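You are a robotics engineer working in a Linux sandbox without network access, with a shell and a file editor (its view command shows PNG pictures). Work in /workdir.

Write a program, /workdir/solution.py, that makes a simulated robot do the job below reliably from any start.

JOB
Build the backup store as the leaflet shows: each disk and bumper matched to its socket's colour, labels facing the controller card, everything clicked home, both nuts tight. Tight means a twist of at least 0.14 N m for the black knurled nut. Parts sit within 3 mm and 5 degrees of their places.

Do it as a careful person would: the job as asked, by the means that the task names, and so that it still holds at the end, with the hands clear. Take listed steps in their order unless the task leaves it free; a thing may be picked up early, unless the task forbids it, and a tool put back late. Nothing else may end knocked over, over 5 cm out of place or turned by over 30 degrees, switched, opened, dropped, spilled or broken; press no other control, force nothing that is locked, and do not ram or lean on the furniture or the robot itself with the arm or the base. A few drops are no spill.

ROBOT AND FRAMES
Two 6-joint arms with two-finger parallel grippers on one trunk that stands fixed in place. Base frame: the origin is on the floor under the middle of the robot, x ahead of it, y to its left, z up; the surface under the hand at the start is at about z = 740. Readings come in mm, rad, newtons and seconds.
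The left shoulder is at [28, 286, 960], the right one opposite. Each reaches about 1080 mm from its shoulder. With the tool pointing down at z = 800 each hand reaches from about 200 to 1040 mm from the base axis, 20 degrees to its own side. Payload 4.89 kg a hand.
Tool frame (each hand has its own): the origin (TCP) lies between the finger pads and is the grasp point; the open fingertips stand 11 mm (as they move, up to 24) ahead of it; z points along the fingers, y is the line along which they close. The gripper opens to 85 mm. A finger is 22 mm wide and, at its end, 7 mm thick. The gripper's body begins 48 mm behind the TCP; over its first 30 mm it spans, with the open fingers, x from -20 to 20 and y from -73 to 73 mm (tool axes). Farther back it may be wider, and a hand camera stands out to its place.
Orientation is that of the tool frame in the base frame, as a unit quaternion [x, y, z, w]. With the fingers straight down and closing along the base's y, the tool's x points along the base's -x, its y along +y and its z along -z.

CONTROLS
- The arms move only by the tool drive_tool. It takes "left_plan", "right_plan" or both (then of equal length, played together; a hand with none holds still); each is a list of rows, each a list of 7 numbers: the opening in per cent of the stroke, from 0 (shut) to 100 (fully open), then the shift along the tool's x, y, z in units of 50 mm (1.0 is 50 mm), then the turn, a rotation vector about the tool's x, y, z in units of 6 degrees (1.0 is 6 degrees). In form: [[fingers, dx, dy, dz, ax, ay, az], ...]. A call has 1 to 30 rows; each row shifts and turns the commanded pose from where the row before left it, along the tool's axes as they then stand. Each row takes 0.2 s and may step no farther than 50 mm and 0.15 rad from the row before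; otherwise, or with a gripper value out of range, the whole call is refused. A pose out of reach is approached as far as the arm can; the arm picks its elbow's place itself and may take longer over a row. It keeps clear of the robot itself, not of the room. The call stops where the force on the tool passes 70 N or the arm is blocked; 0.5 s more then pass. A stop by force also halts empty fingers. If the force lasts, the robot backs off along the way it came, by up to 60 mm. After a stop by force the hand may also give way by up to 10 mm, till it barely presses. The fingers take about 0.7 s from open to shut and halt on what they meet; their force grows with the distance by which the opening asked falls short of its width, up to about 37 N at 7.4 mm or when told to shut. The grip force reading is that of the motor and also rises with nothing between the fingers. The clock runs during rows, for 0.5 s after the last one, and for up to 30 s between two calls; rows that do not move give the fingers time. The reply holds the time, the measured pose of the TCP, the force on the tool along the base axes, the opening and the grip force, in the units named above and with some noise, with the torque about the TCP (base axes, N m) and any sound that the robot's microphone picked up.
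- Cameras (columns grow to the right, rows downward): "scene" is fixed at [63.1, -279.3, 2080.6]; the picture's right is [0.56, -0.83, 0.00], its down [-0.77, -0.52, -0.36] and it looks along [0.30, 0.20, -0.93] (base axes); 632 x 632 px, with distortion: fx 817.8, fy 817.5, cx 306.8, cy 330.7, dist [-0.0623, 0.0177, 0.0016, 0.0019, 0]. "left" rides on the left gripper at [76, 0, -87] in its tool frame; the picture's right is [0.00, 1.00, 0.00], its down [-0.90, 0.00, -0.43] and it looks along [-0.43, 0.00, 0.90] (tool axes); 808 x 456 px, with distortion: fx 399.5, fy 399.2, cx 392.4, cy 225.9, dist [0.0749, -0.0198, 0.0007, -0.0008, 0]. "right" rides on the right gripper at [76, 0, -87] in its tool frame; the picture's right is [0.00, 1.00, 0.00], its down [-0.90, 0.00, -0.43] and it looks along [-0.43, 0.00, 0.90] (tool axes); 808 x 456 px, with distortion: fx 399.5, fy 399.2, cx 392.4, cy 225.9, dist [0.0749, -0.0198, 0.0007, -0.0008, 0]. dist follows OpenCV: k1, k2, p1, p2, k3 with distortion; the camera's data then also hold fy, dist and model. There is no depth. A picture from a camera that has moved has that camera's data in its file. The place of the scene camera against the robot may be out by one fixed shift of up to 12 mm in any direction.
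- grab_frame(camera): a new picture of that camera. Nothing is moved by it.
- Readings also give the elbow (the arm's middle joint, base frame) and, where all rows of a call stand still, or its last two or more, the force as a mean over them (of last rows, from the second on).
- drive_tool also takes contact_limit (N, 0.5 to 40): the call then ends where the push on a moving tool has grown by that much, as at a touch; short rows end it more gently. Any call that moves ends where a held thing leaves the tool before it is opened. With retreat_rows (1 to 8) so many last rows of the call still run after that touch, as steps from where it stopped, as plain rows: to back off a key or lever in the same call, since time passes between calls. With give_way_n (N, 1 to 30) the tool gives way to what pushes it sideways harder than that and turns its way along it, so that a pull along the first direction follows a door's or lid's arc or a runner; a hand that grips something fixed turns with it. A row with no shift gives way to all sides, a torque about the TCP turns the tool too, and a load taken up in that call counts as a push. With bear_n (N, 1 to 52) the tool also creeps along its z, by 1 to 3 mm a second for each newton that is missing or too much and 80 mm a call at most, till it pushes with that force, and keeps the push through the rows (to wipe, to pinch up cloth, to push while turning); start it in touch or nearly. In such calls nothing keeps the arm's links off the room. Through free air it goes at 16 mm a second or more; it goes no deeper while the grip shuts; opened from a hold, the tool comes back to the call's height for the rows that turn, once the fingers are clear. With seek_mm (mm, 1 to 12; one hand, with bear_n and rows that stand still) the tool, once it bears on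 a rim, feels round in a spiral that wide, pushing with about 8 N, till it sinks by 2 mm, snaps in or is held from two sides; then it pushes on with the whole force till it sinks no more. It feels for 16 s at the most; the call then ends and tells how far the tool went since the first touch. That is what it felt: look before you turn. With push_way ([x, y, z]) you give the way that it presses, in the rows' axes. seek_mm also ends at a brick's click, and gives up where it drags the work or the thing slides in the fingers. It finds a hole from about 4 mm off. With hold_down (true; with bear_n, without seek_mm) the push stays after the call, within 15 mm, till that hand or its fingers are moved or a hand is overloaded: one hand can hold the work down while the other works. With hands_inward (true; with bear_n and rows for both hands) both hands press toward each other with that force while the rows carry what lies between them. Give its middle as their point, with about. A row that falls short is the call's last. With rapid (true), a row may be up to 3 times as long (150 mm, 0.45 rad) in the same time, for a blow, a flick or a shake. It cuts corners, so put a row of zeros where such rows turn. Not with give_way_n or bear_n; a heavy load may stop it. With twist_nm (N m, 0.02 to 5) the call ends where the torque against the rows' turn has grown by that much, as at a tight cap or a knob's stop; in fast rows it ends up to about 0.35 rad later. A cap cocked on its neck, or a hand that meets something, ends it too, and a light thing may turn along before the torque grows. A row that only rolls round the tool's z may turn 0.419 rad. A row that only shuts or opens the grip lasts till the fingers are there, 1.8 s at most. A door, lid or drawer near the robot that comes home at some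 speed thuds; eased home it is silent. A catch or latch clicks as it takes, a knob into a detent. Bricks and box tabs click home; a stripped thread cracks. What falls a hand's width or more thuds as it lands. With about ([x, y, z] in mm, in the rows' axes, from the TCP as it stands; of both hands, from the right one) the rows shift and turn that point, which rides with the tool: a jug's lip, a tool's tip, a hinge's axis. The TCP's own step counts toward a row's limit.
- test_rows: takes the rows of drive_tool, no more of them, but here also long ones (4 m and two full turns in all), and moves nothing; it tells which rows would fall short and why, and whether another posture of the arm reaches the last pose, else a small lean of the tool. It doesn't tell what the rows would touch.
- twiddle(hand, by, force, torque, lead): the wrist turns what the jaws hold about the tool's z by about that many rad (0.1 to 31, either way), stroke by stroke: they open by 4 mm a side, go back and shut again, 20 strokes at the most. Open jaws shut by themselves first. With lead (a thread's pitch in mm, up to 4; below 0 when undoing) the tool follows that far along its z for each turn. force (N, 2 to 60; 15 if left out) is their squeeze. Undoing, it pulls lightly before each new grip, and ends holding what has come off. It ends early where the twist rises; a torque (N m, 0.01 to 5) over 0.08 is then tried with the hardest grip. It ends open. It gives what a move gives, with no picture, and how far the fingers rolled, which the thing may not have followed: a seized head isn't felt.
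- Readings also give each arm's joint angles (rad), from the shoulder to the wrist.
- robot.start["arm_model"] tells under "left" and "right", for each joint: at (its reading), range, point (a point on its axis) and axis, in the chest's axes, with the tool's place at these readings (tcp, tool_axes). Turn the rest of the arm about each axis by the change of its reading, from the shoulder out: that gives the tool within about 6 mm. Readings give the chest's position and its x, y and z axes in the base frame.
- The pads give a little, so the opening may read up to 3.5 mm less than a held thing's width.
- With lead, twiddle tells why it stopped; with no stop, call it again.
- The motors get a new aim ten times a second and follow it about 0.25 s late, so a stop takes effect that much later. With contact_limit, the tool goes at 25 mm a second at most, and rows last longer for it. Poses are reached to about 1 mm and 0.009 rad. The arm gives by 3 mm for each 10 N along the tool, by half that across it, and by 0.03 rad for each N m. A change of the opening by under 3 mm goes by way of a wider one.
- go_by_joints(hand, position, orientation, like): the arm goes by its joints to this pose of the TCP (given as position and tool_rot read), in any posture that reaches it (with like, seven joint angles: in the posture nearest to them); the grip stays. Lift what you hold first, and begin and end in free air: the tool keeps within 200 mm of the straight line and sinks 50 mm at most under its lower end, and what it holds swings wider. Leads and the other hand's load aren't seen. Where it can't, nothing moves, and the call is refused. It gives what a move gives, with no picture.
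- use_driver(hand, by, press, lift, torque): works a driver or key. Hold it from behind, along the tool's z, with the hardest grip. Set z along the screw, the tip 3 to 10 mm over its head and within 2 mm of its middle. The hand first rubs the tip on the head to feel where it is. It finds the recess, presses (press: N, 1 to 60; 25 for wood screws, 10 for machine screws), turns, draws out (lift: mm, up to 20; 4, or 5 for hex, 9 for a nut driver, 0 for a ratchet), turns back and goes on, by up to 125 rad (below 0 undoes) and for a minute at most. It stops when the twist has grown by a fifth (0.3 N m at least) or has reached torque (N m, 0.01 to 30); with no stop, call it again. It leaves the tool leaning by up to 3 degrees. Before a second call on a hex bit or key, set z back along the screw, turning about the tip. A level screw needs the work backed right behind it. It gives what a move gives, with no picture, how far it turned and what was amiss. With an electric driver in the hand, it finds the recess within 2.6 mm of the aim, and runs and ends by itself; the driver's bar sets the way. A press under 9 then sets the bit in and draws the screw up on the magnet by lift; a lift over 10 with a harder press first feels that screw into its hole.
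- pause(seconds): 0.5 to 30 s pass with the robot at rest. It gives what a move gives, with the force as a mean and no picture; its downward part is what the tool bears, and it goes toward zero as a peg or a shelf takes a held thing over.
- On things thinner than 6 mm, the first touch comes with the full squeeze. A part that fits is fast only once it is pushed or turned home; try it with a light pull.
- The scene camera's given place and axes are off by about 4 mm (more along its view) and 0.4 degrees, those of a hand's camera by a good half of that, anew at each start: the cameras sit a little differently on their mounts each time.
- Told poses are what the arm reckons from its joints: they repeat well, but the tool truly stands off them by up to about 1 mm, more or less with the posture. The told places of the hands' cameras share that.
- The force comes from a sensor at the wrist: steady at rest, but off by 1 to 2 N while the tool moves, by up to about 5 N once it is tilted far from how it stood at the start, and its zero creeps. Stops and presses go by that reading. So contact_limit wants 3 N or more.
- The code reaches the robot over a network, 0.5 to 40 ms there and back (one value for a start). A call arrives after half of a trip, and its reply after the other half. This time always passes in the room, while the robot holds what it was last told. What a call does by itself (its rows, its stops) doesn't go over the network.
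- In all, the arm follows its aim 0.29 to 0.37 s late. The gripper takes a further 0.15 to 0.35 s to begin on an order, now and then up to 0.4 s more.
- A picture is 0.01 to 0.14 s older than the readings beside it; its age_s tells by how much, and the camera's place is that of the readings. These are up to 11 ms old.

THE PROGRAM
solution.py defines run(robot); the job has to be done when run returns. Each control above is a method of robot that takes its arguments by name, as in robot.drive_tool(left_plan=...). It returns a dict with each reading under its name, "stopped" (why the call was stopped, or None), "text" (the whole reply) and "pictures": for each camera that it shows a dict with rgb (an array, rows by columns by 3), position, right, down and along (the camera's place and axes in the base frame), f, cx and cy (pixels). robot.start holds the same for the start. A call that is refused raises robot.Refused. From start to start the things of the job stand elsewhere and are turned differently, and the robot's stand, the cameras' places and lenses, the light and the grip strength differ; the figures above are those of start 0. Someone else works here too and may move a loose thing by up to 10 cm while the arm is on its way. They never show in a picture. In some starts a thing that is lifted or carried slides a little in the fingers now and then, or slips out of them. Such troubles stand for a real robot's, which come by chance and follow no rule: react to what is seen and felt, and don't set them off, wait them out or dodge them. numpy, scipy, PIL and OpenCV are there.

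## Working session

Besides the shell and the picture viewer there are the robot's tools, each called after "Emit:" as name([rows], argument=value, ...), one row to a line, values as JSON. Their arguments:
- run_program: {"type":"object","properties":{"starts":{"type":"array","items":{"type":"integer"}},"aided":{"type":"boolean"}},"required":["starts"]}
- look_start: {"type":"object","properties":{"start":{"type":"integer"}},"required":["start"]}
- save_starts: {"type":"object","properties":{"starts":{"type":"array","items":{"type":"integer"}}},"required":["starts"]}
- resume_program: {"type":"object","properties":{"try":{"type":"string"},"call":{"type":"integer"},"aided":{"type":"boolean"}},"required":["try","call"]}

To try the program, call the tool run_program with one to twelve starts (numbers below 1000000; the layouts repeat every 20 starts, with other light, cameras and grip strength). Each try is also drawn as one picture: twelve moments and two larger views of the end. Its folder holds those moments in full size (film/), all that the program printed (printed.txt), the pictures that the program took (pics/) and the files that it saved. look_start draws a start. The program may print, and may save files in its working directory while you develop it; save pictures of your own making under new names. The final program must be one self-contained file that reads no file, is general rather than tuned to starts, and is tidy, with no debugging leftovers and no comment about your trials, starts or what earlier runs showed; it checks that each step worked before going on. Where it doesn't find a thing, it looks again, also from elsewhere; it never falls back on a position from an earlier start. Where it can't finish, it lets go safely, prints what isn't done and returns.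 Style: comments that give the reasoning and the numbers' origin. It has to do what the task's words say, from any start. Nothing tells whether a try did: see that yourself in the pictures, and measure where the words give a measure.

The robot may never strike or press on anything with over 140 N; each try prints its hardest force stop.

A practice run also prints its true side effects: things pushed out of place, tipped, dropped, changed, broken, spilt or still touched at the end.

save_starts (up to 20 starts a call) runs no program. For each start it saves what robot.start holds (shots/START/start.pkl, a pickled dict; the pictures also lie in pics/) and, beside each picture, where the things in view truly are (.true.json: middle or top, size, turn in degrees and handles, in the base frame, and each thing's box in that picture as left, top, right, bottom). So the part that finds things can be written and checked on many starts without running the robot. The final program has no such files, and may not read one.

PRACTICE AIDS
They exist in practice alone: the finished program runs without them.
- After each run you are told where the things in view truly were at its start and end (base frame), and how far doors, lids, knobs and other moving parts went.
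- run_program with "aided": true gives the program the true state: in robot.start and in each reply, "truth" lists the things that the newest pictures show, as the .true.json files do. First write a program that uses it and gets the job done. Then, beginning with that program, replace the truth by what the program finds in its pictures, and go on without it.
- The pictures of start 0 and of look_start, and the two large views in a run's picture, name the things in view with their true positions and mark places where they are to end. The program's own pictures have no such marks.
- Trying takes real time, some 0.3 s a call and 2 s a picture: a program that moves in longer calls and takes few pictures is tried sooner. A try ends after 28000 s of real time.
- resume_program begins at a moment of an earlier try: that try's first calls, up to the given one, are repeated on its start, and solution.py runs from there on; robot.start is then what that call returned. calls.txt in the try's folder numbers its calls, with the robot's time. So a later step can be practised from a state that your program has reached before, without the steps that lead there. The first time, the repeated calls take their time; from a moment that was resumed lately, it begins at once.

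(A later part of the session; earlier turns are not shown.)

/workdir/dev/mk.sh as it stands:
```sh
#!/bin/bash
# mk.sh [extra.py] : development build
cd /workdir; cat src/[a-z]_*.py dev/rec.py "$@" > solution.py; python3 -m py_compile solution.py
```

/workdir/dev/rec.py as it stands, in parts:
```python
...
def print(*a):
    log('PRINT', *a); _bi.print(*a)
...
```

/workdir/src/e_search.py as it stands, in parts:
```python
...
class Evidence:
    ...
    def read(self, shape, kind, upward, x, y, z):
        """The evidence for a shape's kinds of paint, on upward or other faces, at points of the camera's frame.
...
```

```bash
cd /workdir; awk 'length($0)>120{print FILENAME":"FNR":"$0}' src/*.py | sed 's#src/##'; grep -n -i -E "trial|start [0-9]|earlier run|debug|TODO|layout|in tests|runs? show" src/*.py; cat src/[a-z]_*.py > /tmp/all.py; python3 - <<'EOF'
import ast,re
s=open('/tmp/all.py').read(); t=ast.parse(s)
names=set()
for n in ast.walk(t):
    if isinstance(n,(ast.FunctionDef,ast.ClassDef)): names.add(n.name)
    if isinstance(n,ast.Name) and isinstance(n.ctx,ast.Store): names.add(n.id)
    if isinstance(n,ast.Attribute) and isinstance(n.ctx,ast.Store): names.add(n.attr)
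print('used once:',[n for n in names if len(re.findall(r'\b'+n+r'\b',s))<2])
EOF
grep -n '"""' src/a_core.py | head -3; cat dev/mk.sh | tail -1; ls src
```

```text
d_parts.py:49:WALL = Shape([block('slate', 117.6, 12, 0, 8.5), block('slate', 117.4, 3.3, 8.5, 60.3), block('slate', 117.4, 1, 60.3, 62)]
d_parts.py:97:                 + mirrored([block('wood', 22, 10, 6, 20, 54, 34), block('wood', 13, 10, 6, 20, 0, 34)], x=True, y=True))
e_search.py:204:    hub, sticker = np.stack([0 * y + 7.7, y, z + FAN.middle[2]], -1), np.pad(np.ones((39, 21), np.float32), ((3,), (12,)))
f_hand.py:169:        """Rise, and go aside by the joints: a steep lean may have left the arm in a posture in which it reaches little."""
g_holds.py:22:    link = [(x, outer + 35 + s * max(35 - outer, -2), tip - 48 - 47 * s) for x in (-14, 0, 14) for s in np.arange(0, 1, .15)]
g_holds.py:156:    backplane = holds_across((-18.5, 18.5, -21, 21, 1.6, 8.5), x=0) + holds_across((-46, 46, -21.9, 21.9, 0, 8.5), y=2, z=3)
h_scene.py:79:    """What search has to try for a shape that leans on things: all turns, near the hearts of the clouds of its paints."""
h_scene.py:122:    stayed, came = (np.sum(sides(before, np.eye(4)) * sides(after, T) < 0) for T in (np.eye(4), after.tool @ inv(before.tool)))
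h_scene.py:178:                  others + list(load), (12, 6, 3, 1.5)[loose == 1:], riders=[(part.shape, part.seat) for part in riders])
h_scene.py:184:        """The bench's outline, and the room that the leaflet takes: it hides the bench from some 200 mm behind the base."""
h_scene.py:209:        boards = [('unknown', foot * cosine, foot * cosine + 200, strip, strip + 50, foot * sine - 100, foot * sine + 320)
h_scene.py:229:        on_bench = cv2.fillConvexPoly(np.zeros(CELLS, np.uint8), cv2.convexHull(np.int32((corners - CORNER) / CELL)[:, ::-1]), 1)
h_scene.py:233:        """Places where a part can be put down, one well within reach of each shoulder: near the base, and in the open."""
h_scene.py:237:        merit, spots = np.minimum(room, 100) - 40 * risk.take(cell_of(places)) - norm(places - self.base[:2, 3]) / 12, []
h_scene.py:264:            rolls = [T @ nudged(np.eye(4), np.r_[0, 0, 0, 0, turn, 0], shape.hull.mean(0)) for turn in range(0, 360, 90)]
h_scene.py:278:        """The poses in which a part may stand in a rack: where it was taken from, else in either slot beside the filter's."""
h_scene.py:281:        return [T @ shift(x, 0, RACK_FLOOR) @ spin(turn) for stand, T in self.stands for x in (-54, 54) for turn in (0, 180)
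i_arms.py:5:LEAN_LIMIT = 62.            # two such leans turn a part by over a right angle, and the wrist stays off its singular pose
i_arms.py:51:    """The stops on a way to a target that leads over everything, the leaflet's top too, and well clear of the shoulder."""
i_arms.py:95:        """The least gap, up to 15 mm, from other things to points that ride with the tool or to the wrist's housings."""
i_arms.py:129:        outs, ins = detours(start, (70, 140) if plan else ())[:, None], detours(target, (60, 110, 170) if plan else ())[None]
i_arms.py:130:        legs = leg(start[:2, 3], outs, sweeps[:1] * 24), leg(outs, ins, sweeps), leg(ins, target[:2, 3], sweeps[-1:] * 24)
i_arms.py:187:        pinching = gripper_points(hold.width - 4, hold.opening(margin))         # with the pads' faces, which points leaves out
i_arms.py:196:        """The poses in which a part can be put down, each with a toll and the number of the rest in which it then lies."""
i_arms.py:207:        """The first step of the cheapest way to the seat, which may lead over rests for a new hold. None if none is free.
i_arms.py:216:        costs, wrists = (np.concatenate([measure(hand, tools) for hand in self.hands], 1) for measure in (strain, Hand.wrist))
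i_arms.py:220:        # A slanting hold at the seat is a short cut, given up once it has failed; the wrist must turn about a nut's axis.
i_arms.py:255:                            7 if fits(picks[pick], grip, 7) else 4, inv(hold.tool), inv(hold.tool), tilt_of(part.pose) > 10)
i_arms.py:265:        """For a part that gives no hold: a hand, its pose with the shut fingertips on the part, and a shift to more room."""
i_arms.py:275:            return gap_to(others, points + way, 40) + 40 * rub - 25 * risk.take(cell_of(end)) - norm(spots - end[:2]).min() / 3
i_arms.py:282:            for top, lean, hand, yaw in itertools.product(nearest[:120:10], (0, -20, -35), hands, (0, 45, -45, 90, -90, 135, -135)):
j_job.py:80:            views = self.circle(part.middle, 170 + shape.length / 2, np.degrees(np.arctan2(y, x)) + (0, 90, 180, 270), 38)
j_job.py:93:        # A part that slips over its slot or its seat mostly drops into it; or it lies where it was, the other way round.
j_job.py:326:        """Press the shut fingertips on a part that gives no hold, and draw it into the open: they grip better than the bench."""
j_job.py:340:        """After a failure: put the part aside if it is still held. It is examined anew, as it may have been misjudged."""
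used once: ['run']
18:    """The pose with this place and this rotation vector (degrees)."""
57:    """T at another height."""
74:    """T shifted by x[:3] and turned by x[3:] about the pivot, all in the frame that T maps into."""
cd /workdir; cat src/[a-z]_*.py dev/rec.py "$@" > solution.py; python3 -m py_compile solution.py
a_core.py
b_shapes.py
c_vision.py
d_parts.py
e_search.py
f_hand.py
g_holds.py
h_scene.py
i_arms.py
j_job.py
```

```bash
cd /workdir && ls src && wc -l src/*.py && head -30 src/a_core.py && awk 'length>120{print FILENAME":"FNR": "length}' src/*.py
```

```text
a_core.py
b_shapes.py
c_vision.py
d_parts.py
e_search.py
f_hand.py
g_holds.py
h_scene.py
i_arms.py
j_job.py
    75 src/a_core.py
   160 src/b_shapes.py
   238 src/c_vision.py
    98 src/d_parts.py
   307 src/e_search.py
   211 src/f_hand.py
   183 src/g_holds.py
   334 src/h_scene.py
   287 src/i_arms.py
   404 src/j_job.py
  2297 total
import contextlib
import dataclasses
import functools
import itertools
import re

import cv2
import numpy as np
from scipy import ndimage
from scipy.spatial import KDTree
from scipy.spatial.transform import Rotation


# ------------------------------------------------------------------ poses
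# A pose is a 4 x 4 matrix, in mm. Angles are in degrees unless a name says otherwise.

def pose(position=(0, 0, 0), turn=(0, 0, 0)):
    """The pose with this place and this rotation vector (degrees)."""
    T = np.eye(4)
    T[:3, :3] = cv2.Rodrigues(np.radians(np.asarray(turn, float)))[0]
    T[:3, 3] = position
    return T


def shift(x=0., y=0., z=0.):
    return pose((x, y, z))


def spin(yaw):
    return pose(turn=(0, 0, yaw))
src/d_parts.py:49: 123
src/d_parts.py:97: 121
src/e_search.py:204: 122
src/f_hand.py:169: 123
src/g_holds.py:22: 125
src/g_holds.py:156: 124
src/h_scene.py:79: 122
src/h_scene.py:122: 127
src/h_scene.py:178: 121
src/h_scene.py:184: 124
src/h_scene.py:209: 122
src/h_scene.py:229: 129
src/h_scene.py:233: 122
src/h_scene.py:237: 121
src/h_scene.py:264: 121
src/h_scene.py:278: 126
src/h_scene.py:281: 124
src/i_arms.py:5: 121
src/i_arms.py:51: 123
src/i_arms.py:95: 121
src/i_arms.py:129: 125
src/i_arms.py:130: 122
src/i_arms.py:187: 127
src/i_arms.py:196: 123
src/i_arms.py:207: 122
src/i_arms.py:216: 126
src/i_arms.py:220: 122
src/i_arms.py:255: 124
src/i_arms.py:265: 125
src/i_arms.py:275: 127
src/i_arms.py:282: 132
src/j_job.py:80: 122
src/j_job.py:93: 121
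src/j_job.py:326: 129
src/j_job.py:340: 122
```

```bash
cd /workdir && cat src/a_core.py src/b_shapes.py src/d_parts.py
```

```text
import contextlib
import dataclasses
import functools
import itertools
import re

import cv2
import numpy as np
from scipy import ndimage
from scipy.spatial import KDTree
from scipy.spatial.transform import Rotation


# ------------------------------------------------------------------ poses
# A pose is a 4 x 4 matrix, in mm. Angles are in degrees unless a name says otherwise.

def pose(position=(0, 0, 0), turn=(0, 0, 0)):
    """The pose with this place and this rotation vector (degrees)."""
    T = np.eye(4)
    T[:3, :3] = cv2.Rodrigues(np.radians(np.asarray(turn, float)))[0]
    T[:3, 3] = position
    return T


def shift(x=0., y=0., z=0.):
    return pose((x, y, z))


def spin(yaw):
    return pose(turn=(0, 0, yaw))


def inv(T):
    out = np.eye(4)
    out[:3, :3] = T[:3, :3].T
    out[:3, 3] = -T[:3, :3].T @ T[:3, 3]
    return out


def apply(T, points):
    return np.asarray(points, float) @ T[:3, :3].T + T[:3, 3]


def turn_of(T):
    return Rotation.from_matrix(T[:3, :3]).as_rotvec(degrees=True)


def yaw_of(T):
    return np.degrees(np.arctan2(T[1, 0], T[0, 0]))


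def tilt_of(T):
    return np.degrees(np.arccos(np.clip(T[..., 2, 2], -1, 1)))


def raised(T, z):
    """T at another height."""
    return shift(z=z - T[2, 3]) @ T


def wrap(angle):
    return (angle + 180.) % 360. - 180.


def norm(v):
    return np.sqrt(np.einsum('...i,...i', v, v))


def unit(v):
    return v / np.maximum(norm(v), 1e-9)[..., None]


def nudged(T, x, pivot):
    """T shifted by x[:3] and turned by x[3:] about the pivot, all in the frame that T maps into."""
    return shift(*(pivot + x[:3])) @ pose(turn=x[3:6]) @ shift(*-pivot) @ T


# ------------------------------------------------------------------ shapes

BENCH_Z = 740.

# How the upward faces look once a picture is scaled so that the bench has its colour below.
# The last three are never searched for: one stands for any colour, how dark a hollow looks depends on the light,
# and the card's cut edge is too thin to show its own.
PAINT = dict(bench=(100, 135, 165), white=(185, 203, 211), black=(53, 56, 55), mat=(62, 66, 67), slate=(57, 66, 75),
             silver=(175, 194, 206), steel=(165, 176, 172), paper=(184, 199, 200), wood=(155, 135, 100),
             board=(52, 92, 62), olive=(84, 108, 68), maroon=(90, 54, 51), red=(165, 70, 66), green=(73, 147, 90),
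             blue=(63, 110, 188), yellow=(204, 192, 63), knurl=(66, 69, 67), sticker=(130, 137, 133),
             tin=(120, 128, 126), unknown=(0, 0, 0), hollow=(15, 15, 15), cut=(84, 108, 68))
PAINT_INDEX = {name: k for k, name in enumerate(PAINT)}
PAINT_RGB = np.array(list(PAINT.values()), float)
# What mirrors the room and its lamps may show this much lighter than a matt paint (in logarithms).
GLOSS = np.array([dict(tin=.45, maroon=.3, olive=.15, board=.1).get(name, 0.) for name in PAINT], np.float32)
UNKNOWN = PAINT_INDEX['unknown']


def enter_boxes(boxes, origin, rays):
    """For boxes (each a low and a high corner) x rays: where the ray enters (inf: never); also for each axis alone."""
    steep = np.ascontiguousarray(1 / np.where(np.abs(rays) < 1e-9, 1e-9, rays).T)
    a, b = (boxes[:, 0] - origin)[:, :, None] * steep, (boxes[:, 1] - origin)[:, :, None] * steep
    first, last = np.minimum(a, b), np.maximum(a, b).min(1)
    t = first.max(1)
    return np.where((t <= last) & (last > 0), t, np.inf), first


class Shape:
    """A thing made of boxes (paint, x0, x1, y0, y1, z0, z1) and upright rods (paint, x, y, radius, z0, z1).

    Boxes under blunt are rounded or bevelled in fact: they hide things, but give no edges to measure.
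    hull (length, width, z0, z1) is the box that makes most of its outline, if that is not the first one."""

    def __init__(self, boxes=(), rods=(), blunt=(), spacing=2.5, hull=None):
        every = list(boxes) + list(blunt)
        self.boxes = np.sort(np.array([b[1:] for b in every], float).reshape(-1, 3, 2), 2).transpose(0, 2, 1)
        self.rods = np.array([r[1:] for r in rods], float).reshape(-1, 5)
        self.paints = np.array([PAINT_INDEX[p[0]] for p in every + list(rods)])
        around = [[(x - r, y - r, z0), (x + r, y + r, z1)] for x, y, r, z0, z1 in self.rods]
        self.blocks = np.r_[self.boxes, np.reshape(around, (-1, 2, 3))]
        self.centres, self.sizes = self.blocks.mean(1), np.ptp(self.blocks, axis=1)
        self.hull = self.blocks[0] if hull is None else np.reshape(block('', *hull)[1:], (3, 2)).T
        self.bounds = np.array([end(np.r_[self.hull, self.blocks.reshape(-1, 3)], 0) for end in (np.min, np.max)])
        self.middle, self.length, self.spacing = self.bounds.mean(0), np.ptp(self.bounds, axis=0).max(), spacing
        self.corners = np.array(list(itertools.product(*self.bounds.T)))
        points, tangents = [np.zeros((0, 3))], [np.zeros((0, 3))]
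        for box, axis in itertools.product(self.boxes[:len(boxes)], range(3)):
            spans = [self.stations(*box[:, k]) if k == axis else box[:, k] for k in range(3)]
            points.append(np.reshape(list(itertools.product(*spans)), (-1, 3)))
            tangents.append(np.tile(np.eye(3)[axis], (len(points[-1]), 1)))
        for x, y, r, z0, z1 in self.rods:
            angle = np.linspace(0, 2 * np.pi, max(12, int(4 * np.pi * r / spacing)), endpoint=False)
            for z in (z0, z1):
                points.append(np.c_[x + r * np.cos(angle), y + r * np.sin(angle), np.full(len(angle), z)])
                tangents.append(np.c_[-np.sin(angle), np.cos(angle), 0 * angle])
        self.points, self.tangents = np.concatenate(points), np.concatenate(tangents)

    def stations(self, low, high):
        """Places along an edge, away from its corners."""
        if high - low < 2.5:
            return np.zeros(0)
        count = int(np.clip(round((high - low) / self.spacing), 2, 30))
        return low + (high - low) * (np.arange(count) + 1) / (count + 1)

    def distance(self, points):
        """How far points of the shape's frame lie outside it (below 0: inside); rods count as their boxes."""
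        beyond = np.abs(np.ascontiguousarray(points.T) - self.centres[:, :, None]) - self.sizes[:, :, None] / 2
        return np.min(np.linalg.norm(np.maximum(beyond, 0), axis=1) + np.minimum(beyond.max(1), 0), 0)

    def skin(self):
        """Points strewn evenly and in no order over the surface, with their normals and paints."""
        random = np.random.default_rng(0)
        area = (self.sizes.prod(1)[:, None] / self.sizes).ravel()
        part, axis = np.divmod(random.choice(len(area), 8000, p=area / area.sum()), 3)
        normals = np.eye(3)[axis] * random.choice([-1, 1], (len(part), 1))
        within = np.where(normals == 0, random.uniform(-1, 1, normals.shape), normals)
        rod, flank = part >= len(self.boxes), (part >= len(self.boxes)) & (axis < 2)
        within[flank, :2] = normals[flank, :2] = unit(within[flank, :2])
        points = self.centres[part] + within * self.sizes[part] / 2
        bare = np.where(rod, norm(within[:, :2]) < 1.001, self.distance(points + .02 * normals) > 0)
        return points[bare], normals[bare], self.paints[part[bare]]

    def kinds(self):
        """The paints that show on it."""
        return sorted(paint for paint in set(self.skin[2].tolist()) if paint < UNKNOWN)

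    def edges(self, eye):
        """Points on the edges and their directions; a rod's flanks depend on where it is seen from."""
        points, tangents = [self.points], [self.tangents]
        for x, y, r, z0, z1 in self.rods:
            toward = np.arctan2(eye[1] - y, eye[0] - x)
            half = np.arccos(min(1., r / max(np.hypot(eye[0] - x, eye[1] - y), 1e-6)))
            z = self.stations(z0, z1)
            for angle in (toward - half, toward + half):
                points.append(np.c_[0 * z + x + r * np.cos(angle), 0 * z + y + r * np.sin(angle), z])
                tangents.append(np.tile([0., 0., 1.], (len(z), 1)))
        return np.concatenate(points), np.concatenate(tangents)

    def hit(self, origin, rays):
        """Distance, paint and normal where rays, in the shape's frame, meet it."""
        row = np.arange(len(rays))
        t, by_axis = enter_boxes(self.blocks, origin, rays)
        flank = np.zeros(t.shape, bool)
        for k, (x, y, r, z0, z1) in enumerate(self.rods, len(self.boxes)):
            o, d = origin[:2] - (x, y), rays[:, :2]
            a, b = np.maximum(norm(d) ** 2, 1e-12), d @ o
            root = np.sqrt(np.maximum(b * b - a * (o @ o - r * r), 0))
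            enter, leave = (-b - root) / a, (-b + root) / a
            flank[k] = enter > t[k] - 1e-6
            meet = np.maximum(enter, np.minimum(t[k], 1e6))
            z = origin[2] + meet * rays[:, 2]
            t[k] = np.where((root > 0) & (meet < leave) & (z > z0 - 1e-3) & (z < z1 + 1e-3), meet, np.inf)
        first = t.argmin(0)
        t, flank = t[first, row], flank[first, row]
        normal = -np.eye(3)[by_axis[first, :, row].argmax(1)] * np.sign(rays)
        normal[flank, :2] = unit(origin[:2] + np.minimum(t[flank, None], 1e6) * rays[flank, :2]
                                 - self.centres[first[flank], :2])
        return t, self.paints[first], normal * np.where(flank[:, None], (1, 1, 0), 1)


def mirrored(boxes, x=False, y=False):
    """The boxes with their mirror images in x and in y."""
    signs = itertools.product((1, -1) if x else (1,), (1, -1) if y else (1,))
    return [(p, a * x0, a * x1, b * y0, b * y1, z0, z1) for a, b in signs for p, x0, x1, y0, y1, z0, z1 in boxes]


def block(paint, length, width, z0, z1, x=0., y=0.):
    return paint, x - length / 2, x + length / 2, y - width / 2, y + width / 2, z0, z1


def fingertip(opening):
    """How far the fingertips stand ahead of the TCP: each swings on a link 57 mm long (11 mm open, 24 shut)."""
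    return np.sqrt(57. ** 2 - (opening / 2 - 5.) ** 2) - 32.3


def gripper_bodies(view):
    """What the hand's own fingers hide in its picture: the pads, their backing and the links, with a margin."""
    if view.tool is None:
        return []
    y, z = view.opening / 2, fingertip(view.opening)
    boxes = [('unknown', -12, 12, y - .3, y + 9, z - 39, z + 1), ('unknown', -10, 10, y + 6, y + 15, z - 39, z - 3),
             ('unknown', -21, 21, y - 1, y + 24, z - 60, z - 34), ('unknown', -21, 21, y, 78, z - 75, z - 42),
             ('unknown', -22, 22, -75, 75, -80, -38)]
    return [(Shape(blunt=mirrored(boxes, y=True)), view.tool)]


def overlap(shape, T, bodies):
    """The share of a shape's skin that would lie well inside other bodies or the bench."""
    points = apply(T, shape.skin[0][:200])
    within = points[:, 2] < BENCH_Z - 2
    for other, S in bodies:
        own = apply(inv(S), points)
        if np.all((own.max(0) > other.bounds[0]) & (own.min(0) < other.bounds[1])):
            within |= other.distance(own) < -.7
    return within.mean()


# ------------------------------------------------------------------ the parts
# Sizes are measured in the hand cameras' pictures. Each part's origin is the middle of its foot, and its x points
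# the way the base's x does once it is seated: from the fan toward the card.

PLATE = 12.                                     # the base plate's thickness
POST_X, POST_SHOULDER, POST_TOP = 114., 132., 147.
WALL_Y, FAN_X, FILTER_X, CARD_X = 37.4, -78., -98., 80.
SOCKET_X = dict(red=-42., green=-14., blue=14., yellow=42.)


def fence(x0, x1, y0, y1, height, outer):
    """A piece of a black guide on the base, 3 mm thick; its top slopes in, leaving 1 mm along the outer side."""
    rim = dict(x0=(x0, x0 + 1, y0, y1), x1=(x1 - 1, x1, y0, y1), y0=(x0, x1, y0, y0 + 1), y1=(x0, x1, y1 - 1, y1))
    return [('black', x0, x1, y0, y1, PLATE, PLATE + height - 1.5),
            ('black', *rim[outer], PLATE + height - 1.5, PLATE + height)]


def bracket(x, width):
    """The U-shaped guide at one side of the fan or the filter."""
    x0, x1 = x - width / 2 - 3.4, x + width / 2 + 3.4
    return (fence(x0, x0 + 3, 28.5, 38.4, 12.6, 'x0') + fence(x1 - 3, x1, 28.5, 38.4, 12.6, 'x1')
            + fence(x0, x1, 35.4, 38.4, 12.6, 'y1'))


BASE = Shape(
    [block('white', 247.4, 107.4, 0, PLATE), block('mat', 92, 34, PLATE, 13.3)]
    + mirrored(fence(-62.3, 62.3, 28.1, 31.1, 5.3, 'y0') + fence(-62.3, 62.3, 43.7, 46.7, 5.3, 'y1')
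               + bracket(FAN_X, 15) + bracket(FILTER_X, 6), y=True)
    + mirrored(fence(59.3, 62.3, 28.1, 46.7, 5.3, 'x1') + fence(52.4, 55.4, 15.5, 25.4, 4.6, 'x1')
               + fence(45.5, 55.4, 22.4, 25.4, 4.6, 'y1'), x=True, y=True),
    rods=[('steel', x, 0, *size) for x in (-POST_X, POST_X)
          for size in ((4.9, PLATE, POST_SHOULDER), (2.4, POST_SHOULDER, POST_TOP))],
    blunt=[block('unknown', 8, 63, PLATE, 21, CARD_X), block('unknown', 248.4, 108.4, 0, 1)]
    + mirrored([('unknown', 118, 124.2, 48, 54.2, 0, PLATE + .2)], x=True, y=True))


def far_base_shape(covered):
    """The base as it shows from afar, where its thin guides and posts are no help, less some boxes that cover it."""
    return Shape([block('white', 247.4, 107.4, 0, PLATE), block('mat', 92, 34, PLATE, 13.3)],
                 blunt=mirrored([('unknown', -106, 106, 22, 48, PLATE, 13)], y=True) + covered)


BACKPLANE = Shape([block('board', 103.8, 43.8, 0, 1.6)]
                  + [block(colour, 8.9, 41.9, 1.6, 8.5, x) for colour, x in SOCKET_X.items()],
                  blunt=[block('unknown', 3, 32, 8.5, 8.55, x) for x in SOCKET_X.values()])

WALL = Shape([block('slate', 117.6, 12, 0, 8.5), block('slate', 117.4, 3.3, 8.5, 60.3), block('slate', 117.4, 1, 60.3, 62)]
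             + [block('slate', *size, x + side * 7.4) for x in SOCKET_X.values() for side in (-1, 1)
                for size in ((3.7, 11.8, 8.5, 59.4), (1, 11.5, 59.4, 62))], hull=(117.6, 12, 0, 62))

FAN = Shape([block('black', 15.2, 69.6, 0, 69.6)],
            blunt=[block('unknown', 15.3, 62, 10, 60), block('unknown', 15.3, 50, 4, 66),
                   block('black', 15.4, 16, 25, 45), block('sticker', .1, 10, 25.5, 44.5, 7.7)])

FILTER = Shape([block('white', 6, 70.3, 0, 69), block('white', 3.6, 24, 69, 88), block('mat', 6.1, 59.8, 7.5, 64)],
               blunt=[block('unknown', 6.2, 3, 7.5, 64)])

CARD = Shape([block('cut', 1.6, 56.4, 0, 80), block('maroon', .1, 56.4, 5, 80, .8)]
             + [block('tin', 6.1, 14.1, 63, 80, 3.85, y) for y in (-14.1, 14.1)],
             blunt=[block('olive', .1, 56.3, 5, 79.9, -.8), block('unknown', 6, 25, 27, 52, 3.8),
                    block('unknown', 1.8, 56.5, 0, 6)])


def disk_shape(colour):
    return Shape([block('silver', 9.55, 70.3, 0, 99.5), block(colour, 9.65, 62, 72, 89.2),
                  block('board', .1, 60.3, 1, 41, -4.8)], blunt=[block('paper', .1, 59, 20, 67, 4.8)])


def racked_disk_shape(colour):
    """A disk among its neighbours in the rack, which hide its lower part."""
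    return Shape([block('silver', 9.55, 70.3, 0, 99.5), block(colour, 9.65, 62, 72, 89.2)],
                 blunt=[block('unknown', 9.7, 70.4, 0, 70)])


def bumper_shape(colour):
    """A cap, and under it a skirt round the pocket that takes the disk. Its rounded edges show inside its hull."""
    return Shape([block(colour, 15.3, 75.9, 6, 13.1), block('hollow', 10.4, 71, 5.9, 6)]
                 + mirrored([(colour, 5.2, 7.4, -37.9, 37.9, .9, 6)], x=True)
                 + mirrored([(colour, -5.2, 5.2, 35.5, 37.9, .9, 6)], y=True), hull=(15.3, 75.8, 0, 13.7))


BAR = Shape([block('white', 248, 44, 0, 4.2), block('black', 89.8, 12, 18, 25.2)]
            + [block('black', 9.8, 12, 4.2, 18, x) for x in (-40, 40)],
            blunt=mirrored([('unknown', 118, 124.2, 16, 22.2, 0, 4.3)], x=True, y=True),
            rods=[('black', x, 0, 2.8, 4.2, 4.25) for x in (-POST_X, POST_X)])

NUT = Shape(rods=[('knurl', 0, 0, 10.8, 5.3, 17), ('knurl', 0, 0, 6, 0, 5.3), ('hollow', 0, 0, 2.6, 16, 17.02)],
            spacing=2.)

# The wooden stands on which parts wait; they matter only as things to keep clear of.
RACK_FLOOR, RACK_RIM = 6., 14.
DISK_RACK = Shape(blunt=[block('wood', 168, 90, 0, 6)]
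                  + mirrored([block('wood', 16, 10, 6, 20, x, 34) for x in (21, 63)], x=True, y=True))
FAN_RACK = Shape(blunt=[block('wood', 160, 90, 0, 6)]
                 + mirrored([block('wood', 22, 10, 6, 20, 54, 34), block('wood', 13, 10, 6, 20, 0, 34)], x=True, y=True))
BLOCK = Shape(blunt=[block('wood', 80, 30, 0, 10)])
```

```bash
cd /workdir && cat src/j_job.py
```

```text
# ------------------------------------------------------------------ the job

TIGHT = .2                  # N m: the 0.14 that is asked for, and room for the wrist sensor's error
PITCH = .8                  # mm a turn: the posts' thread is M5
TOUCH = 5.                  # N: clear of the force reading's error of 1 to 2 N, and too little to shift the base
PULL = 12.                  # N: a snapped part comes out at about 8; what holds harder is stuck
ATTEMPTS = 12               # for each part; setting a fallen one upright takes up to four
FAULTS = Trouble, ValueError, cv2.error         # the last two: pictures that leave a search or a fit without data


class Job:
    def __init__(self, robot):
        self.scene = Scene()
        self.arms = Arms(robot, self.scene)
        self.base_astray = False

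    # ---- finding things

    def find_base(self):
        """Look down on the bench from more and more places till the base shows."""
        views = []
        for hand, sights in zip(self.arms.hands * 2, (((540, 110), (620, -60)), ((480, -150), (700, -100)),
                                                      ((400, 0), (760, 200)), ((420, -300), (800, 0)))):
            views += [self.arms.look_at(hand, (x, y, BENCH_Z), 540, 0, 14) for x, y in sights]
            if self.scene.find_base(views):
                return
        raise Trouble('the base is not to be seen')

    def find_base_again(self):
        """The base has been shifted; it will not have been turned end for end."""
        scene, before = self.scene, self.scene.base
        self.find_base()
        if abs(wrap(yaw_of(scene.base) - yaw_of(before))) > 90:
            scene.base = scene.base @ spin(180)
        views = self.circle(scene.base[:3, 3] + (0, 0, 40), 330, (-70, 0, 70))
        if not (scene.follow_base(views, loose=4) and scene.follow_base(views)):
            scene.base = before
            raise Trouble('the base does not show clearly')
        self.base_astray = False

    def circle(self, place, distance, yaws, lean=25.5):
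        """Views of a place from several sides, in the order that turns the nearer hand's wrist least."""
        hand = self.arms.nearest(place)
        yaws = sorted(yaws, key=lambda yaw: hand.wrist(hand.viewpoint(place, distance, yaw, lean)))
        return [self.arms.look_at(hand, place, distance, yaw, lean) for yaw in yaws]

    def sweep(self, hand, turn=0):
        """Views of the base from three sides, then of the hand's own half of the bench."""
        side, middle = hand.side, self.scene.base[:3, 3]
        sights = (((0, 0), 300, -70, 25), ((0, -60), 300, 0, 15), ((0, 0), 300, 70, 25), ((0, 170), 380, 0, 20),
                  ((20, 330), 460, 0, 15), ((-20, 220), 430, -90, 30))
        return [self.arms.look_at(hand, middle + (x, side * y, 5), distance, side * (yaw + turn), lean)
                for (x, y), distance, yaw, lean in sights]

    def survey(self):
        """Find the base, learn from it how each camera really sits on its hand, and find the parts."""
        self.find_base()
        views = []
        for hand in self.arms.hands:
            some = self.sweep(hand)
            # From afar the base looks the same end for end; its guides tell which way round it lies.
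            fits = [calibrate(some[:4], self.scene.base @ spin(turn), MOUNT) for turn in (0, 180)]
            self.scene.base, hand.mount, share = max(fits, key=lambda fit: fit[2])
            if share < .6:
                raise Trouble('the base does not show clearly to the %s camera' % hand.name)
            for view in some:
                view.camera = view.tool @ hand.mount
            views += some
        self.scene.map_bench(views)
        self.scene.find_all(views)
        self.scene.map_ground()

    def examine(self, part, T):
        """Look closely from all four sides at what may be a part. Returns how well it shows and its pose."""
        shape, part.pose = part.shape, T                # meanwhile the hand keeps clear of it
        x, y, _ = T[:3, np.ptp(shape.bounds, axis=0).argmax()]
        try:
            views = self.circle(part.middle, 170 + shape.length / 2, np.degrees(np.arctan2(y, x)) + (0, 90, 180, 270), 38)
        finally:
            part.pose = None
        # From afar a small part's turn is hardly more than a guess, so the search is made again.
        T = next(iter(self.scene.sightings(part, views, apply(T, shape.middle), 30, [T])), T)
        T = self.scene.either_way(views, part, self.scene.right_way(views, part, T), .15)
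        shows, T = judged(views, shape, T, (1, 1, 1, 1, 1, 1), self.scene.bodies(part))
        return shows, settled(shape, T)

    def search_for(self, part, turn):
        """Look for a part around where it last was, then all over the bench; turn varies the viewpoints."""
        scene, seen = self.scene, []
        centre = np.r_[(scene.base if part.last is None else part.last)[:2, 3], BENCH_Z]
        # A part that slips over its slot or its seat mostly drops into it; or it lies where it was, the other way round.
        guesses = scene.slots(part) + [scene.base @ part.seat]
        guesses += [part.last @ spin(yaw) for yaw in (0, 180) if part.last is not None]
        for radius in (620,) if part.last is None else (250, 620 if part.thread else 450):      # only a nut rolls far
            near = radius < 300
            views = (self.circle(centre, 400, turn + np.array([-135, -45, 45, 135]), 30) if near
                     else [view for hand in self.arms.hands for view in self.sweep(hand, turn)])
            for T in scene.sightings(part, views, centre, radius, guesses)[:3]:
                seen.append(self.examine(part, T))
                if seen[-1][0] > SHOWS:
                    part.pose, part.decoys = seen[-1][1], ()
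                    return
                if seen[-1][0] < DOUBTFUL - .1:
                    part.decoys += apply(T, part.shape.middle)[:2],
        if best(seen)[0] < (DOUBTFUL + SHOWS) / 2:
            raise Trouble('it is not to be seen')
        part.pose = best(seen)[1]

    def inspect(self, plan):
        """Measure a part from close by: across the way that it will be held, then along it."""
        part, hand = plan.part, plan.hand
        top = np.r_[part.middle[:2], apply(part.pose, part.shape.corners)[:, 2].max() - 10]
        along = heading(plan.pick @ plan.hold.tool)
        across = min((along - 90, along + 90), key=lambda yaw: abs(hand.wrist(hand.viewpoint(top, 200, yaw))))
        views = [self.arms.look_at(hand, top, distance, yaw) for distance, yaw in ((215, across), (190, along))]
        # What stands in a rack may lean a little.
        level = np.abs(part.pose[2, :3]).max() > .9999 and not (part.stand == RACK_FLOOR and tilt_of(part.pose) < 10)
        self.scene.explain(views, part)
        sigma = (2, 2, .3, .3, .3, 2) if level else (2, 2, .5, 1, 1, 2)
        shows, T = best([self.scene.measure(views, part, part.pose, sigma),
                         judged(views, part.shape, part.pose, sigma, self.scene.bodies(part))])
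        if part.last is not None:               # put down or fallen, it may lie on something
            shows, T = best([(shows, T), self.scene.measure(views, part, T, (2,) * 6)])
        if shows < DOUBTFUL:
            part.lose()
            raise Trouble('it is no longer where it was')
        part.pose = self.scene.either_way(views, part, settled(part.shape, T) if level else T, .15)

    # ---- handling

    def take(self, plan):
        """Close the fingers on the part."""
        part, hand, tool = plan.part, plan.hand, plan.pick @ plan.hold.tool
        self.arms.use(hand)
        hand.aim = plan.hold.opening(plan.margin)
        part.blocked += tool,                           # till it proves otherwise
        self.arms.travel(hand, tool @ shift(z=-APPROACH))
        part.lose()
        if not (hand.move(tool, contact_limit=TOUCH) and hand.settle(tool, contact_limit=TOUCH)):
            raise Trouble('the fingers met something on their way to it')
        # It may have been moved since the last look, and closing on a corner would knock it over.
        views = self.scene.explain([hand.look()], part, shadowed=True)
        if judged(views, part.shape, plan.pick, (.7, .7, .5, .3, .3, .5), self.scene.bodies(part))[0] < ABSENT:
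            part.blocked = ()
            raise Trouble('it is not between the fingers')
        hand.grip(plan.hold.width - 12)                 # the squeeze is full from 7.4 mm short of the width
        if not plan.holding:
            raise Trouble('the fingers did not close on it')
        part.blocked = ()
        if part.stand == RACK_FLOOR and abs(plan.pick[2, 3] - BENCH_Z - RACK_FLOOR) < 3 and tilt_of(plan.pick) < 10:
            part.slot = plan.pick if part.slot is None else part.slot
            self.unrack(plan)

    def unrack(self, plan):
        """Draw the held part out of its slot. One that leans there may wedge and take the light rack along.

        Then both are set down again and the part is tilted about its foot: its play in the slot is about a degree."""
        hand = plan.hand
        gripping = hand.goal
        for tilt in (1, -1, 2, -2, 0):
            before = hand.look()
            self.lift(plan, 25)
            if not rack_follows(before, hand.look(), plan.pick[:3, 3]):
                return
            hand.move(raised(hand.goal, gripping[2, 3]), contact_limit=TOUCH)
            hand.move(plan.pick @ pose(turn=(0, tilt, 0)) @ inv(plan.pick) @ gripping, contact_limit=TOUCH)
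        hand.grip(plan.hold.opening(3.5))
        raise Trouble('it clings to its rack')

    def lift(self, plan, height):
        """Draw the held part straight up."""
        free = plan.hand.move(shift(z=height) @ plan.hand.goal, contact_limit=PULL)
        plan.check()
        if not free:
            raise Trouble('it is stuck')

    def let_go(self, plan):
        hand = plan.hand
        hand.grip(max(plan.hold.opening(3.5), hand.opening))
        hand.move(hand.goal @ shift(z=-APPROACH), contact_limit=PULL)

    def watch_hold(self, plan, view):
        """Correct where the part is taken to lie in the fingers.

        One picture cannot tell a shift along the line of sight, so only what can really happen is tried: it stays
        put, slides down, or swings about the pinch. More tries always match a little better, so they need a lead."""
        shape, others = plan.part.shape, self.scene.bodies(plan.part)
        down = unit(-view.tool[2, :3] * (1, 0, 1))

        def moved(slide, swing):
            return view.tool @ nudged(plan.gripped, np.r_[slide * down, 0, swing, 0], plan.hold.pinch)

        def tried(guess, lead, give=.5):
            shows, T = judged([view], shape, guess, (.6, .3, .6, .3, give, .3), others, view.tool)
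            return shows - lead, inv(view.tool) @ T, lead

        tries = [tried(moved(slide, 0), .1 * (slide > 0)) for slide in np.arange(0, 28, 2.5)]
        if plan.may_swing:
            poses = np.array([moved(slide, swing) for slide in range(-10, 21, 2) for swing in range(-60, 61, 3)])
            tries += [tried(T, .15, 1.5) for T in poses[np.argsort(-agreement([view], shape, poses, 500))[:10]]]
        _, plan.held, lead = best(tries)
        plan.may_swing = False
        if lead:
            plan.gripped = plan.held

    def over(self, plan, height):
        """The tool's pose that has the part this high over where it is to go."""
        return shift(z=height) @ self.scene.base @ plan.put @ inv(plan.held)

    def gap(self, plan):
        return plan.hand.tool[2, 3] - self.over(plan, 0)[2, 3]

    def line_up(self, plan):
        """Bring the part just over its guides, with it and the base measured in the same pictures."""
        part, hand = plan.part, plan.hand
        self.arms.travel(hand, self.over(plan, plan.rim + 30), plan)
        for height in (plan.rim + 30, plan.rim + 4):
            target = self.over(plan, height)
            plan.may_swing |= not (hand.move(target, contact_limit=TOUCH) and hand.settle(target, contact_limit=TOUCH))
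            plan.check()
            views = self.scene.explain([hand.look()], part, shadowed=True)
            self.watch_hold(plan, views[0])
            if plan.seats and norm(turn_of(plan.held @ plan.hold.tool)) > (4 if part.thread else 15):
                raise Trouble('it has swung in the fingers')
            if plan.seats and not self.scene.follow_base(views, [(part.shape, hand.tool @ plan.held)]):
                self.base_astray = True
                raise Trouble('the base is no longer where it was')
            if plan.seats and self.scene.wrong_end(views, part, hand.tool @ plan.held, .2):
                plan.turn_round()
                raise Trouble('it is held the wrong way round')
        hand.settle(self.over(plan, plan.rim + 3), contact_limit=TOUCH)

    def lower(self, plan, rest, seek):
        """Lower the part till it bears, which should be at the height rest; if higher, feel round for its guides.

        True if it bears at about that height."""
        hand = plan.hand

        def meets_nothing():
            way = shift(z=min(rest - 6 - self.gap(plan), 0))
            return hand.move(way @ hand.goal, contact_limit=TOUCH) and not hand.clicked

        if meets_nothing():
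            # Touch tells more than a picture: a slide that was seen has not happened.
            slid = apply(hand.tool @ (inv(plan.hold.tool) - plan.held), plan.part.shape.middle)[2]
            plan.gripped = plan.held = inv(hand.tool) @ shift(z=max(slid, 0)) @ hand.tool @ plan.held
            if meets_nothing():
                return False
        if plan.holding and not hand.clicked and self.gap(plan) > rest + 2.2:
            hand.drive([hand.goal] * 3, bear_n=12, seek_mm=seek, push_way=(-hand.goal[2, :3]).tolist())
            hand.goal = hand.tool.copy()
        return abs(self.gap(plan) - rest) < (3.5 if plan.part.clicks else 2.4)

    def push(self, plan, seek, lodged):
        """Set the part in its seat and press it home. True when it is; one that fell in may have clicked then."""
        part, hand = plan.part, plan.hand
        idle, hand.clicked = hand.force[2], False
        if not self.lower(plan, part.thread, seek):
            return False
        # The arm gives 3 mm for each 10 N; from 29 N on the part would slide in the fingers.
        for _ in range(5):
            if hand.clicked or part.thread or not plan.holding or hand.force[2] - idle > (18 if part.clicks else 12):
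                break
            hand.drive([shift(z=-2) @ hand.goal] * 2)
        hand.drive([raised(hand.goal, hand.position[2] - 1)] * 2)
        return hand.clicked or plan.holding and (not part.clicks or lodged and self.gap(plan) < 1.2)

    def tighten(self, plan):
        """Run a nut down its thread. True if the twist rises after most of that way: a cocked nut jams at once.

        Else it is screwed off again and held for a new start. The hand's height tells less than its turns do,
        as the fingers take a new grip at each stroke."""
        hand = plan.hand
        run_down = hand.twiddle(PITCH, torque=TIGHT) * PITCH > .7 * plan.part.thread
        if 'rose to the torque' in hand.stopped and (run_down or abs(self.gap(plan)) < 2):
            return True
        hand.twiddle(-PITCH)
        hand.grip(plan.hold.width - 12)
        return False

    def confirm(self, plan):
        """Look at a part that has been let go in its seat, and at the base, which may have crept under the push."""
        part, hand, scene = plan.part, plan.hand, self.scene
        part.pose = scene.base @ plan.put
        views = [self.arms.look_at(hand, part.middle, 200 + part.shape.middle[2], heading(hand.goal))]
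        scene.follow_base(views)
        scene.explain(views, part)
        if judged(views, part.shape, scene.base @ plan.put, (.5,) * 6, scene.bodies(part))[0] < ABSENT:
            part.lose()
            raise Trouble('it does not show in its seat')
        if part.shape is FAN:                   # it fits any way round, so its sticker is read
            views = [self.arms.look_at(hand, part.middle, 200, yaw_of(scene.base) + 180, 40)]
            part.pose = scene.either_way(views, part, part.pose, .15)
            if not scene.in_seat(part, part.pose):
                raise Trouble('it stands the wrong way in its seat')

    def seat(self, plan):
        """Take the held part to its seat and make it fast. One that has fallen into it is only pushed."""
        part = plan.part
        lodged = self.scene.in_seat(part, plan.pick)
        if lodged:
            plan.put = part.seat @ spin(yaw_of(inv(self.scene.base) @ plan.pick))
        else:
            self.lift(plan, 25)
        for seek in (2, 3, 4):
            if not lodged:
                self.line_up(plan)
            if (lodged and part.thread or self.push(plan, seek, lodged)) and (not part.thread or self.tighten(plan)):
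                return
            plan.check()
            lodged, plan.may_swing = False, True
            self.lift(plan, max(plan.rim + 15 - self.gap(plan), 15))
        raise Trouble('it does not go home')

    def set_down(self, plan):
        """Put the held part down where its plan says."""
        self.lift(plan, 25)
        self.line_up(plan)
        self.lower(plan, 0, 3)
        plan.check()
        plan.part.pose = self.scene.base @ plan.put

    def drag(self, part):
        """Press the shut fingertips on a part that gives no hold, and draw it into the open: they grip better than the bench."""
        try:
            hand, tool, way = self.arms.way_out(part)
        finally:
            part.lose()
        self.arms.use(hand)
        hand.aim = 0.
        self.arms.travel(hand, shift(z=35) @ tool)
        if not hand.move(shift(z=-8) @ tool, contact_limit=TOUCH):
            hand.move(shift(*way) @ hand.goal, speed=8., bear_n=8, push_way=(-hand.goal[2, :3]).tolist())
            hand.goal, part.last, part.blocked = hand.tool.copy(), shift(*way) @ part.last, ()
        hand.move(shift(z=40) @ hand.goal)

    def abandon(self, plan):
        """After a failure: put the part aside if it is still held. It is examined anew, as it may have been misjudged."""
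        hand = plan.hand
        if plan.holding:
            try:
                self.arms.aside(plan)
                self.set_down(plan)
            except FAULTS:
                if plan.holding:
                    hand.move(raised(hand.goal, BENCH_Z), contact_limit=TOUCH)
        plan.part.last = hand.tool @ plan.held if plan.part.pose is None else plan.part.pose
        plan.part.pose = None

    def attempt(self, part, number):
        """One try at a part: it is seated, or put down so that the next try can seat it."""
        for hand in self.arms.hands:
            if number and hand.fell_short:
                hand.unwind()
        if self.base_astray:
            self.find_base_again()
        if part.pose is None:
            self.search_for(part, 35 * (number % 3 - 1))
        plan = self.arms.choose(part)
        if plan:
            self.inspect(plan)
            plan = self.arms.choose(part, plan.hand)
        if not plan:
            self.drag(part)
            return
        try:
            self.take(plan)
            self.seat(plan) if plan.seats else self.set_down(plan)
        except FAULTS:
            part.setbacks += plan.seats and plan.holding
            self.abandon(plan)
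            raise
        finally:
            self.let_go(plan)
        if plan.seats and not part.thread:              # a nut's twist has proved more than a look could
            self.confirm(plan)
        part.seated = plan.seats

    def build(self):
        """Seat the parts in order; each rests on those before it, so the first that fails ends the job."""
        self.survey()
        for part in self.scene.parts:
            for number in range(ATTEMPTS):
                try:
                    self.attempt(part, number)
                except FAULTS as trouble:
                    print('%s: %s' % (part.name, trouble))
                if part.seated:
                    break
            else:
                return


def run(robot):
    job = Job(robot)
    for step in (job.build, *[functools.partial(job.arms.park, hand) for hand in job.arms.hands]):
        try:
            step()
        except FAULTS as trouble:
            print('Stopped: %s' % trouble)
    left = [part.name for part in job.scene.parts if not part.seated]
    print('Not done: ' + ', '.join(left) if left else 'The store is built.')
```

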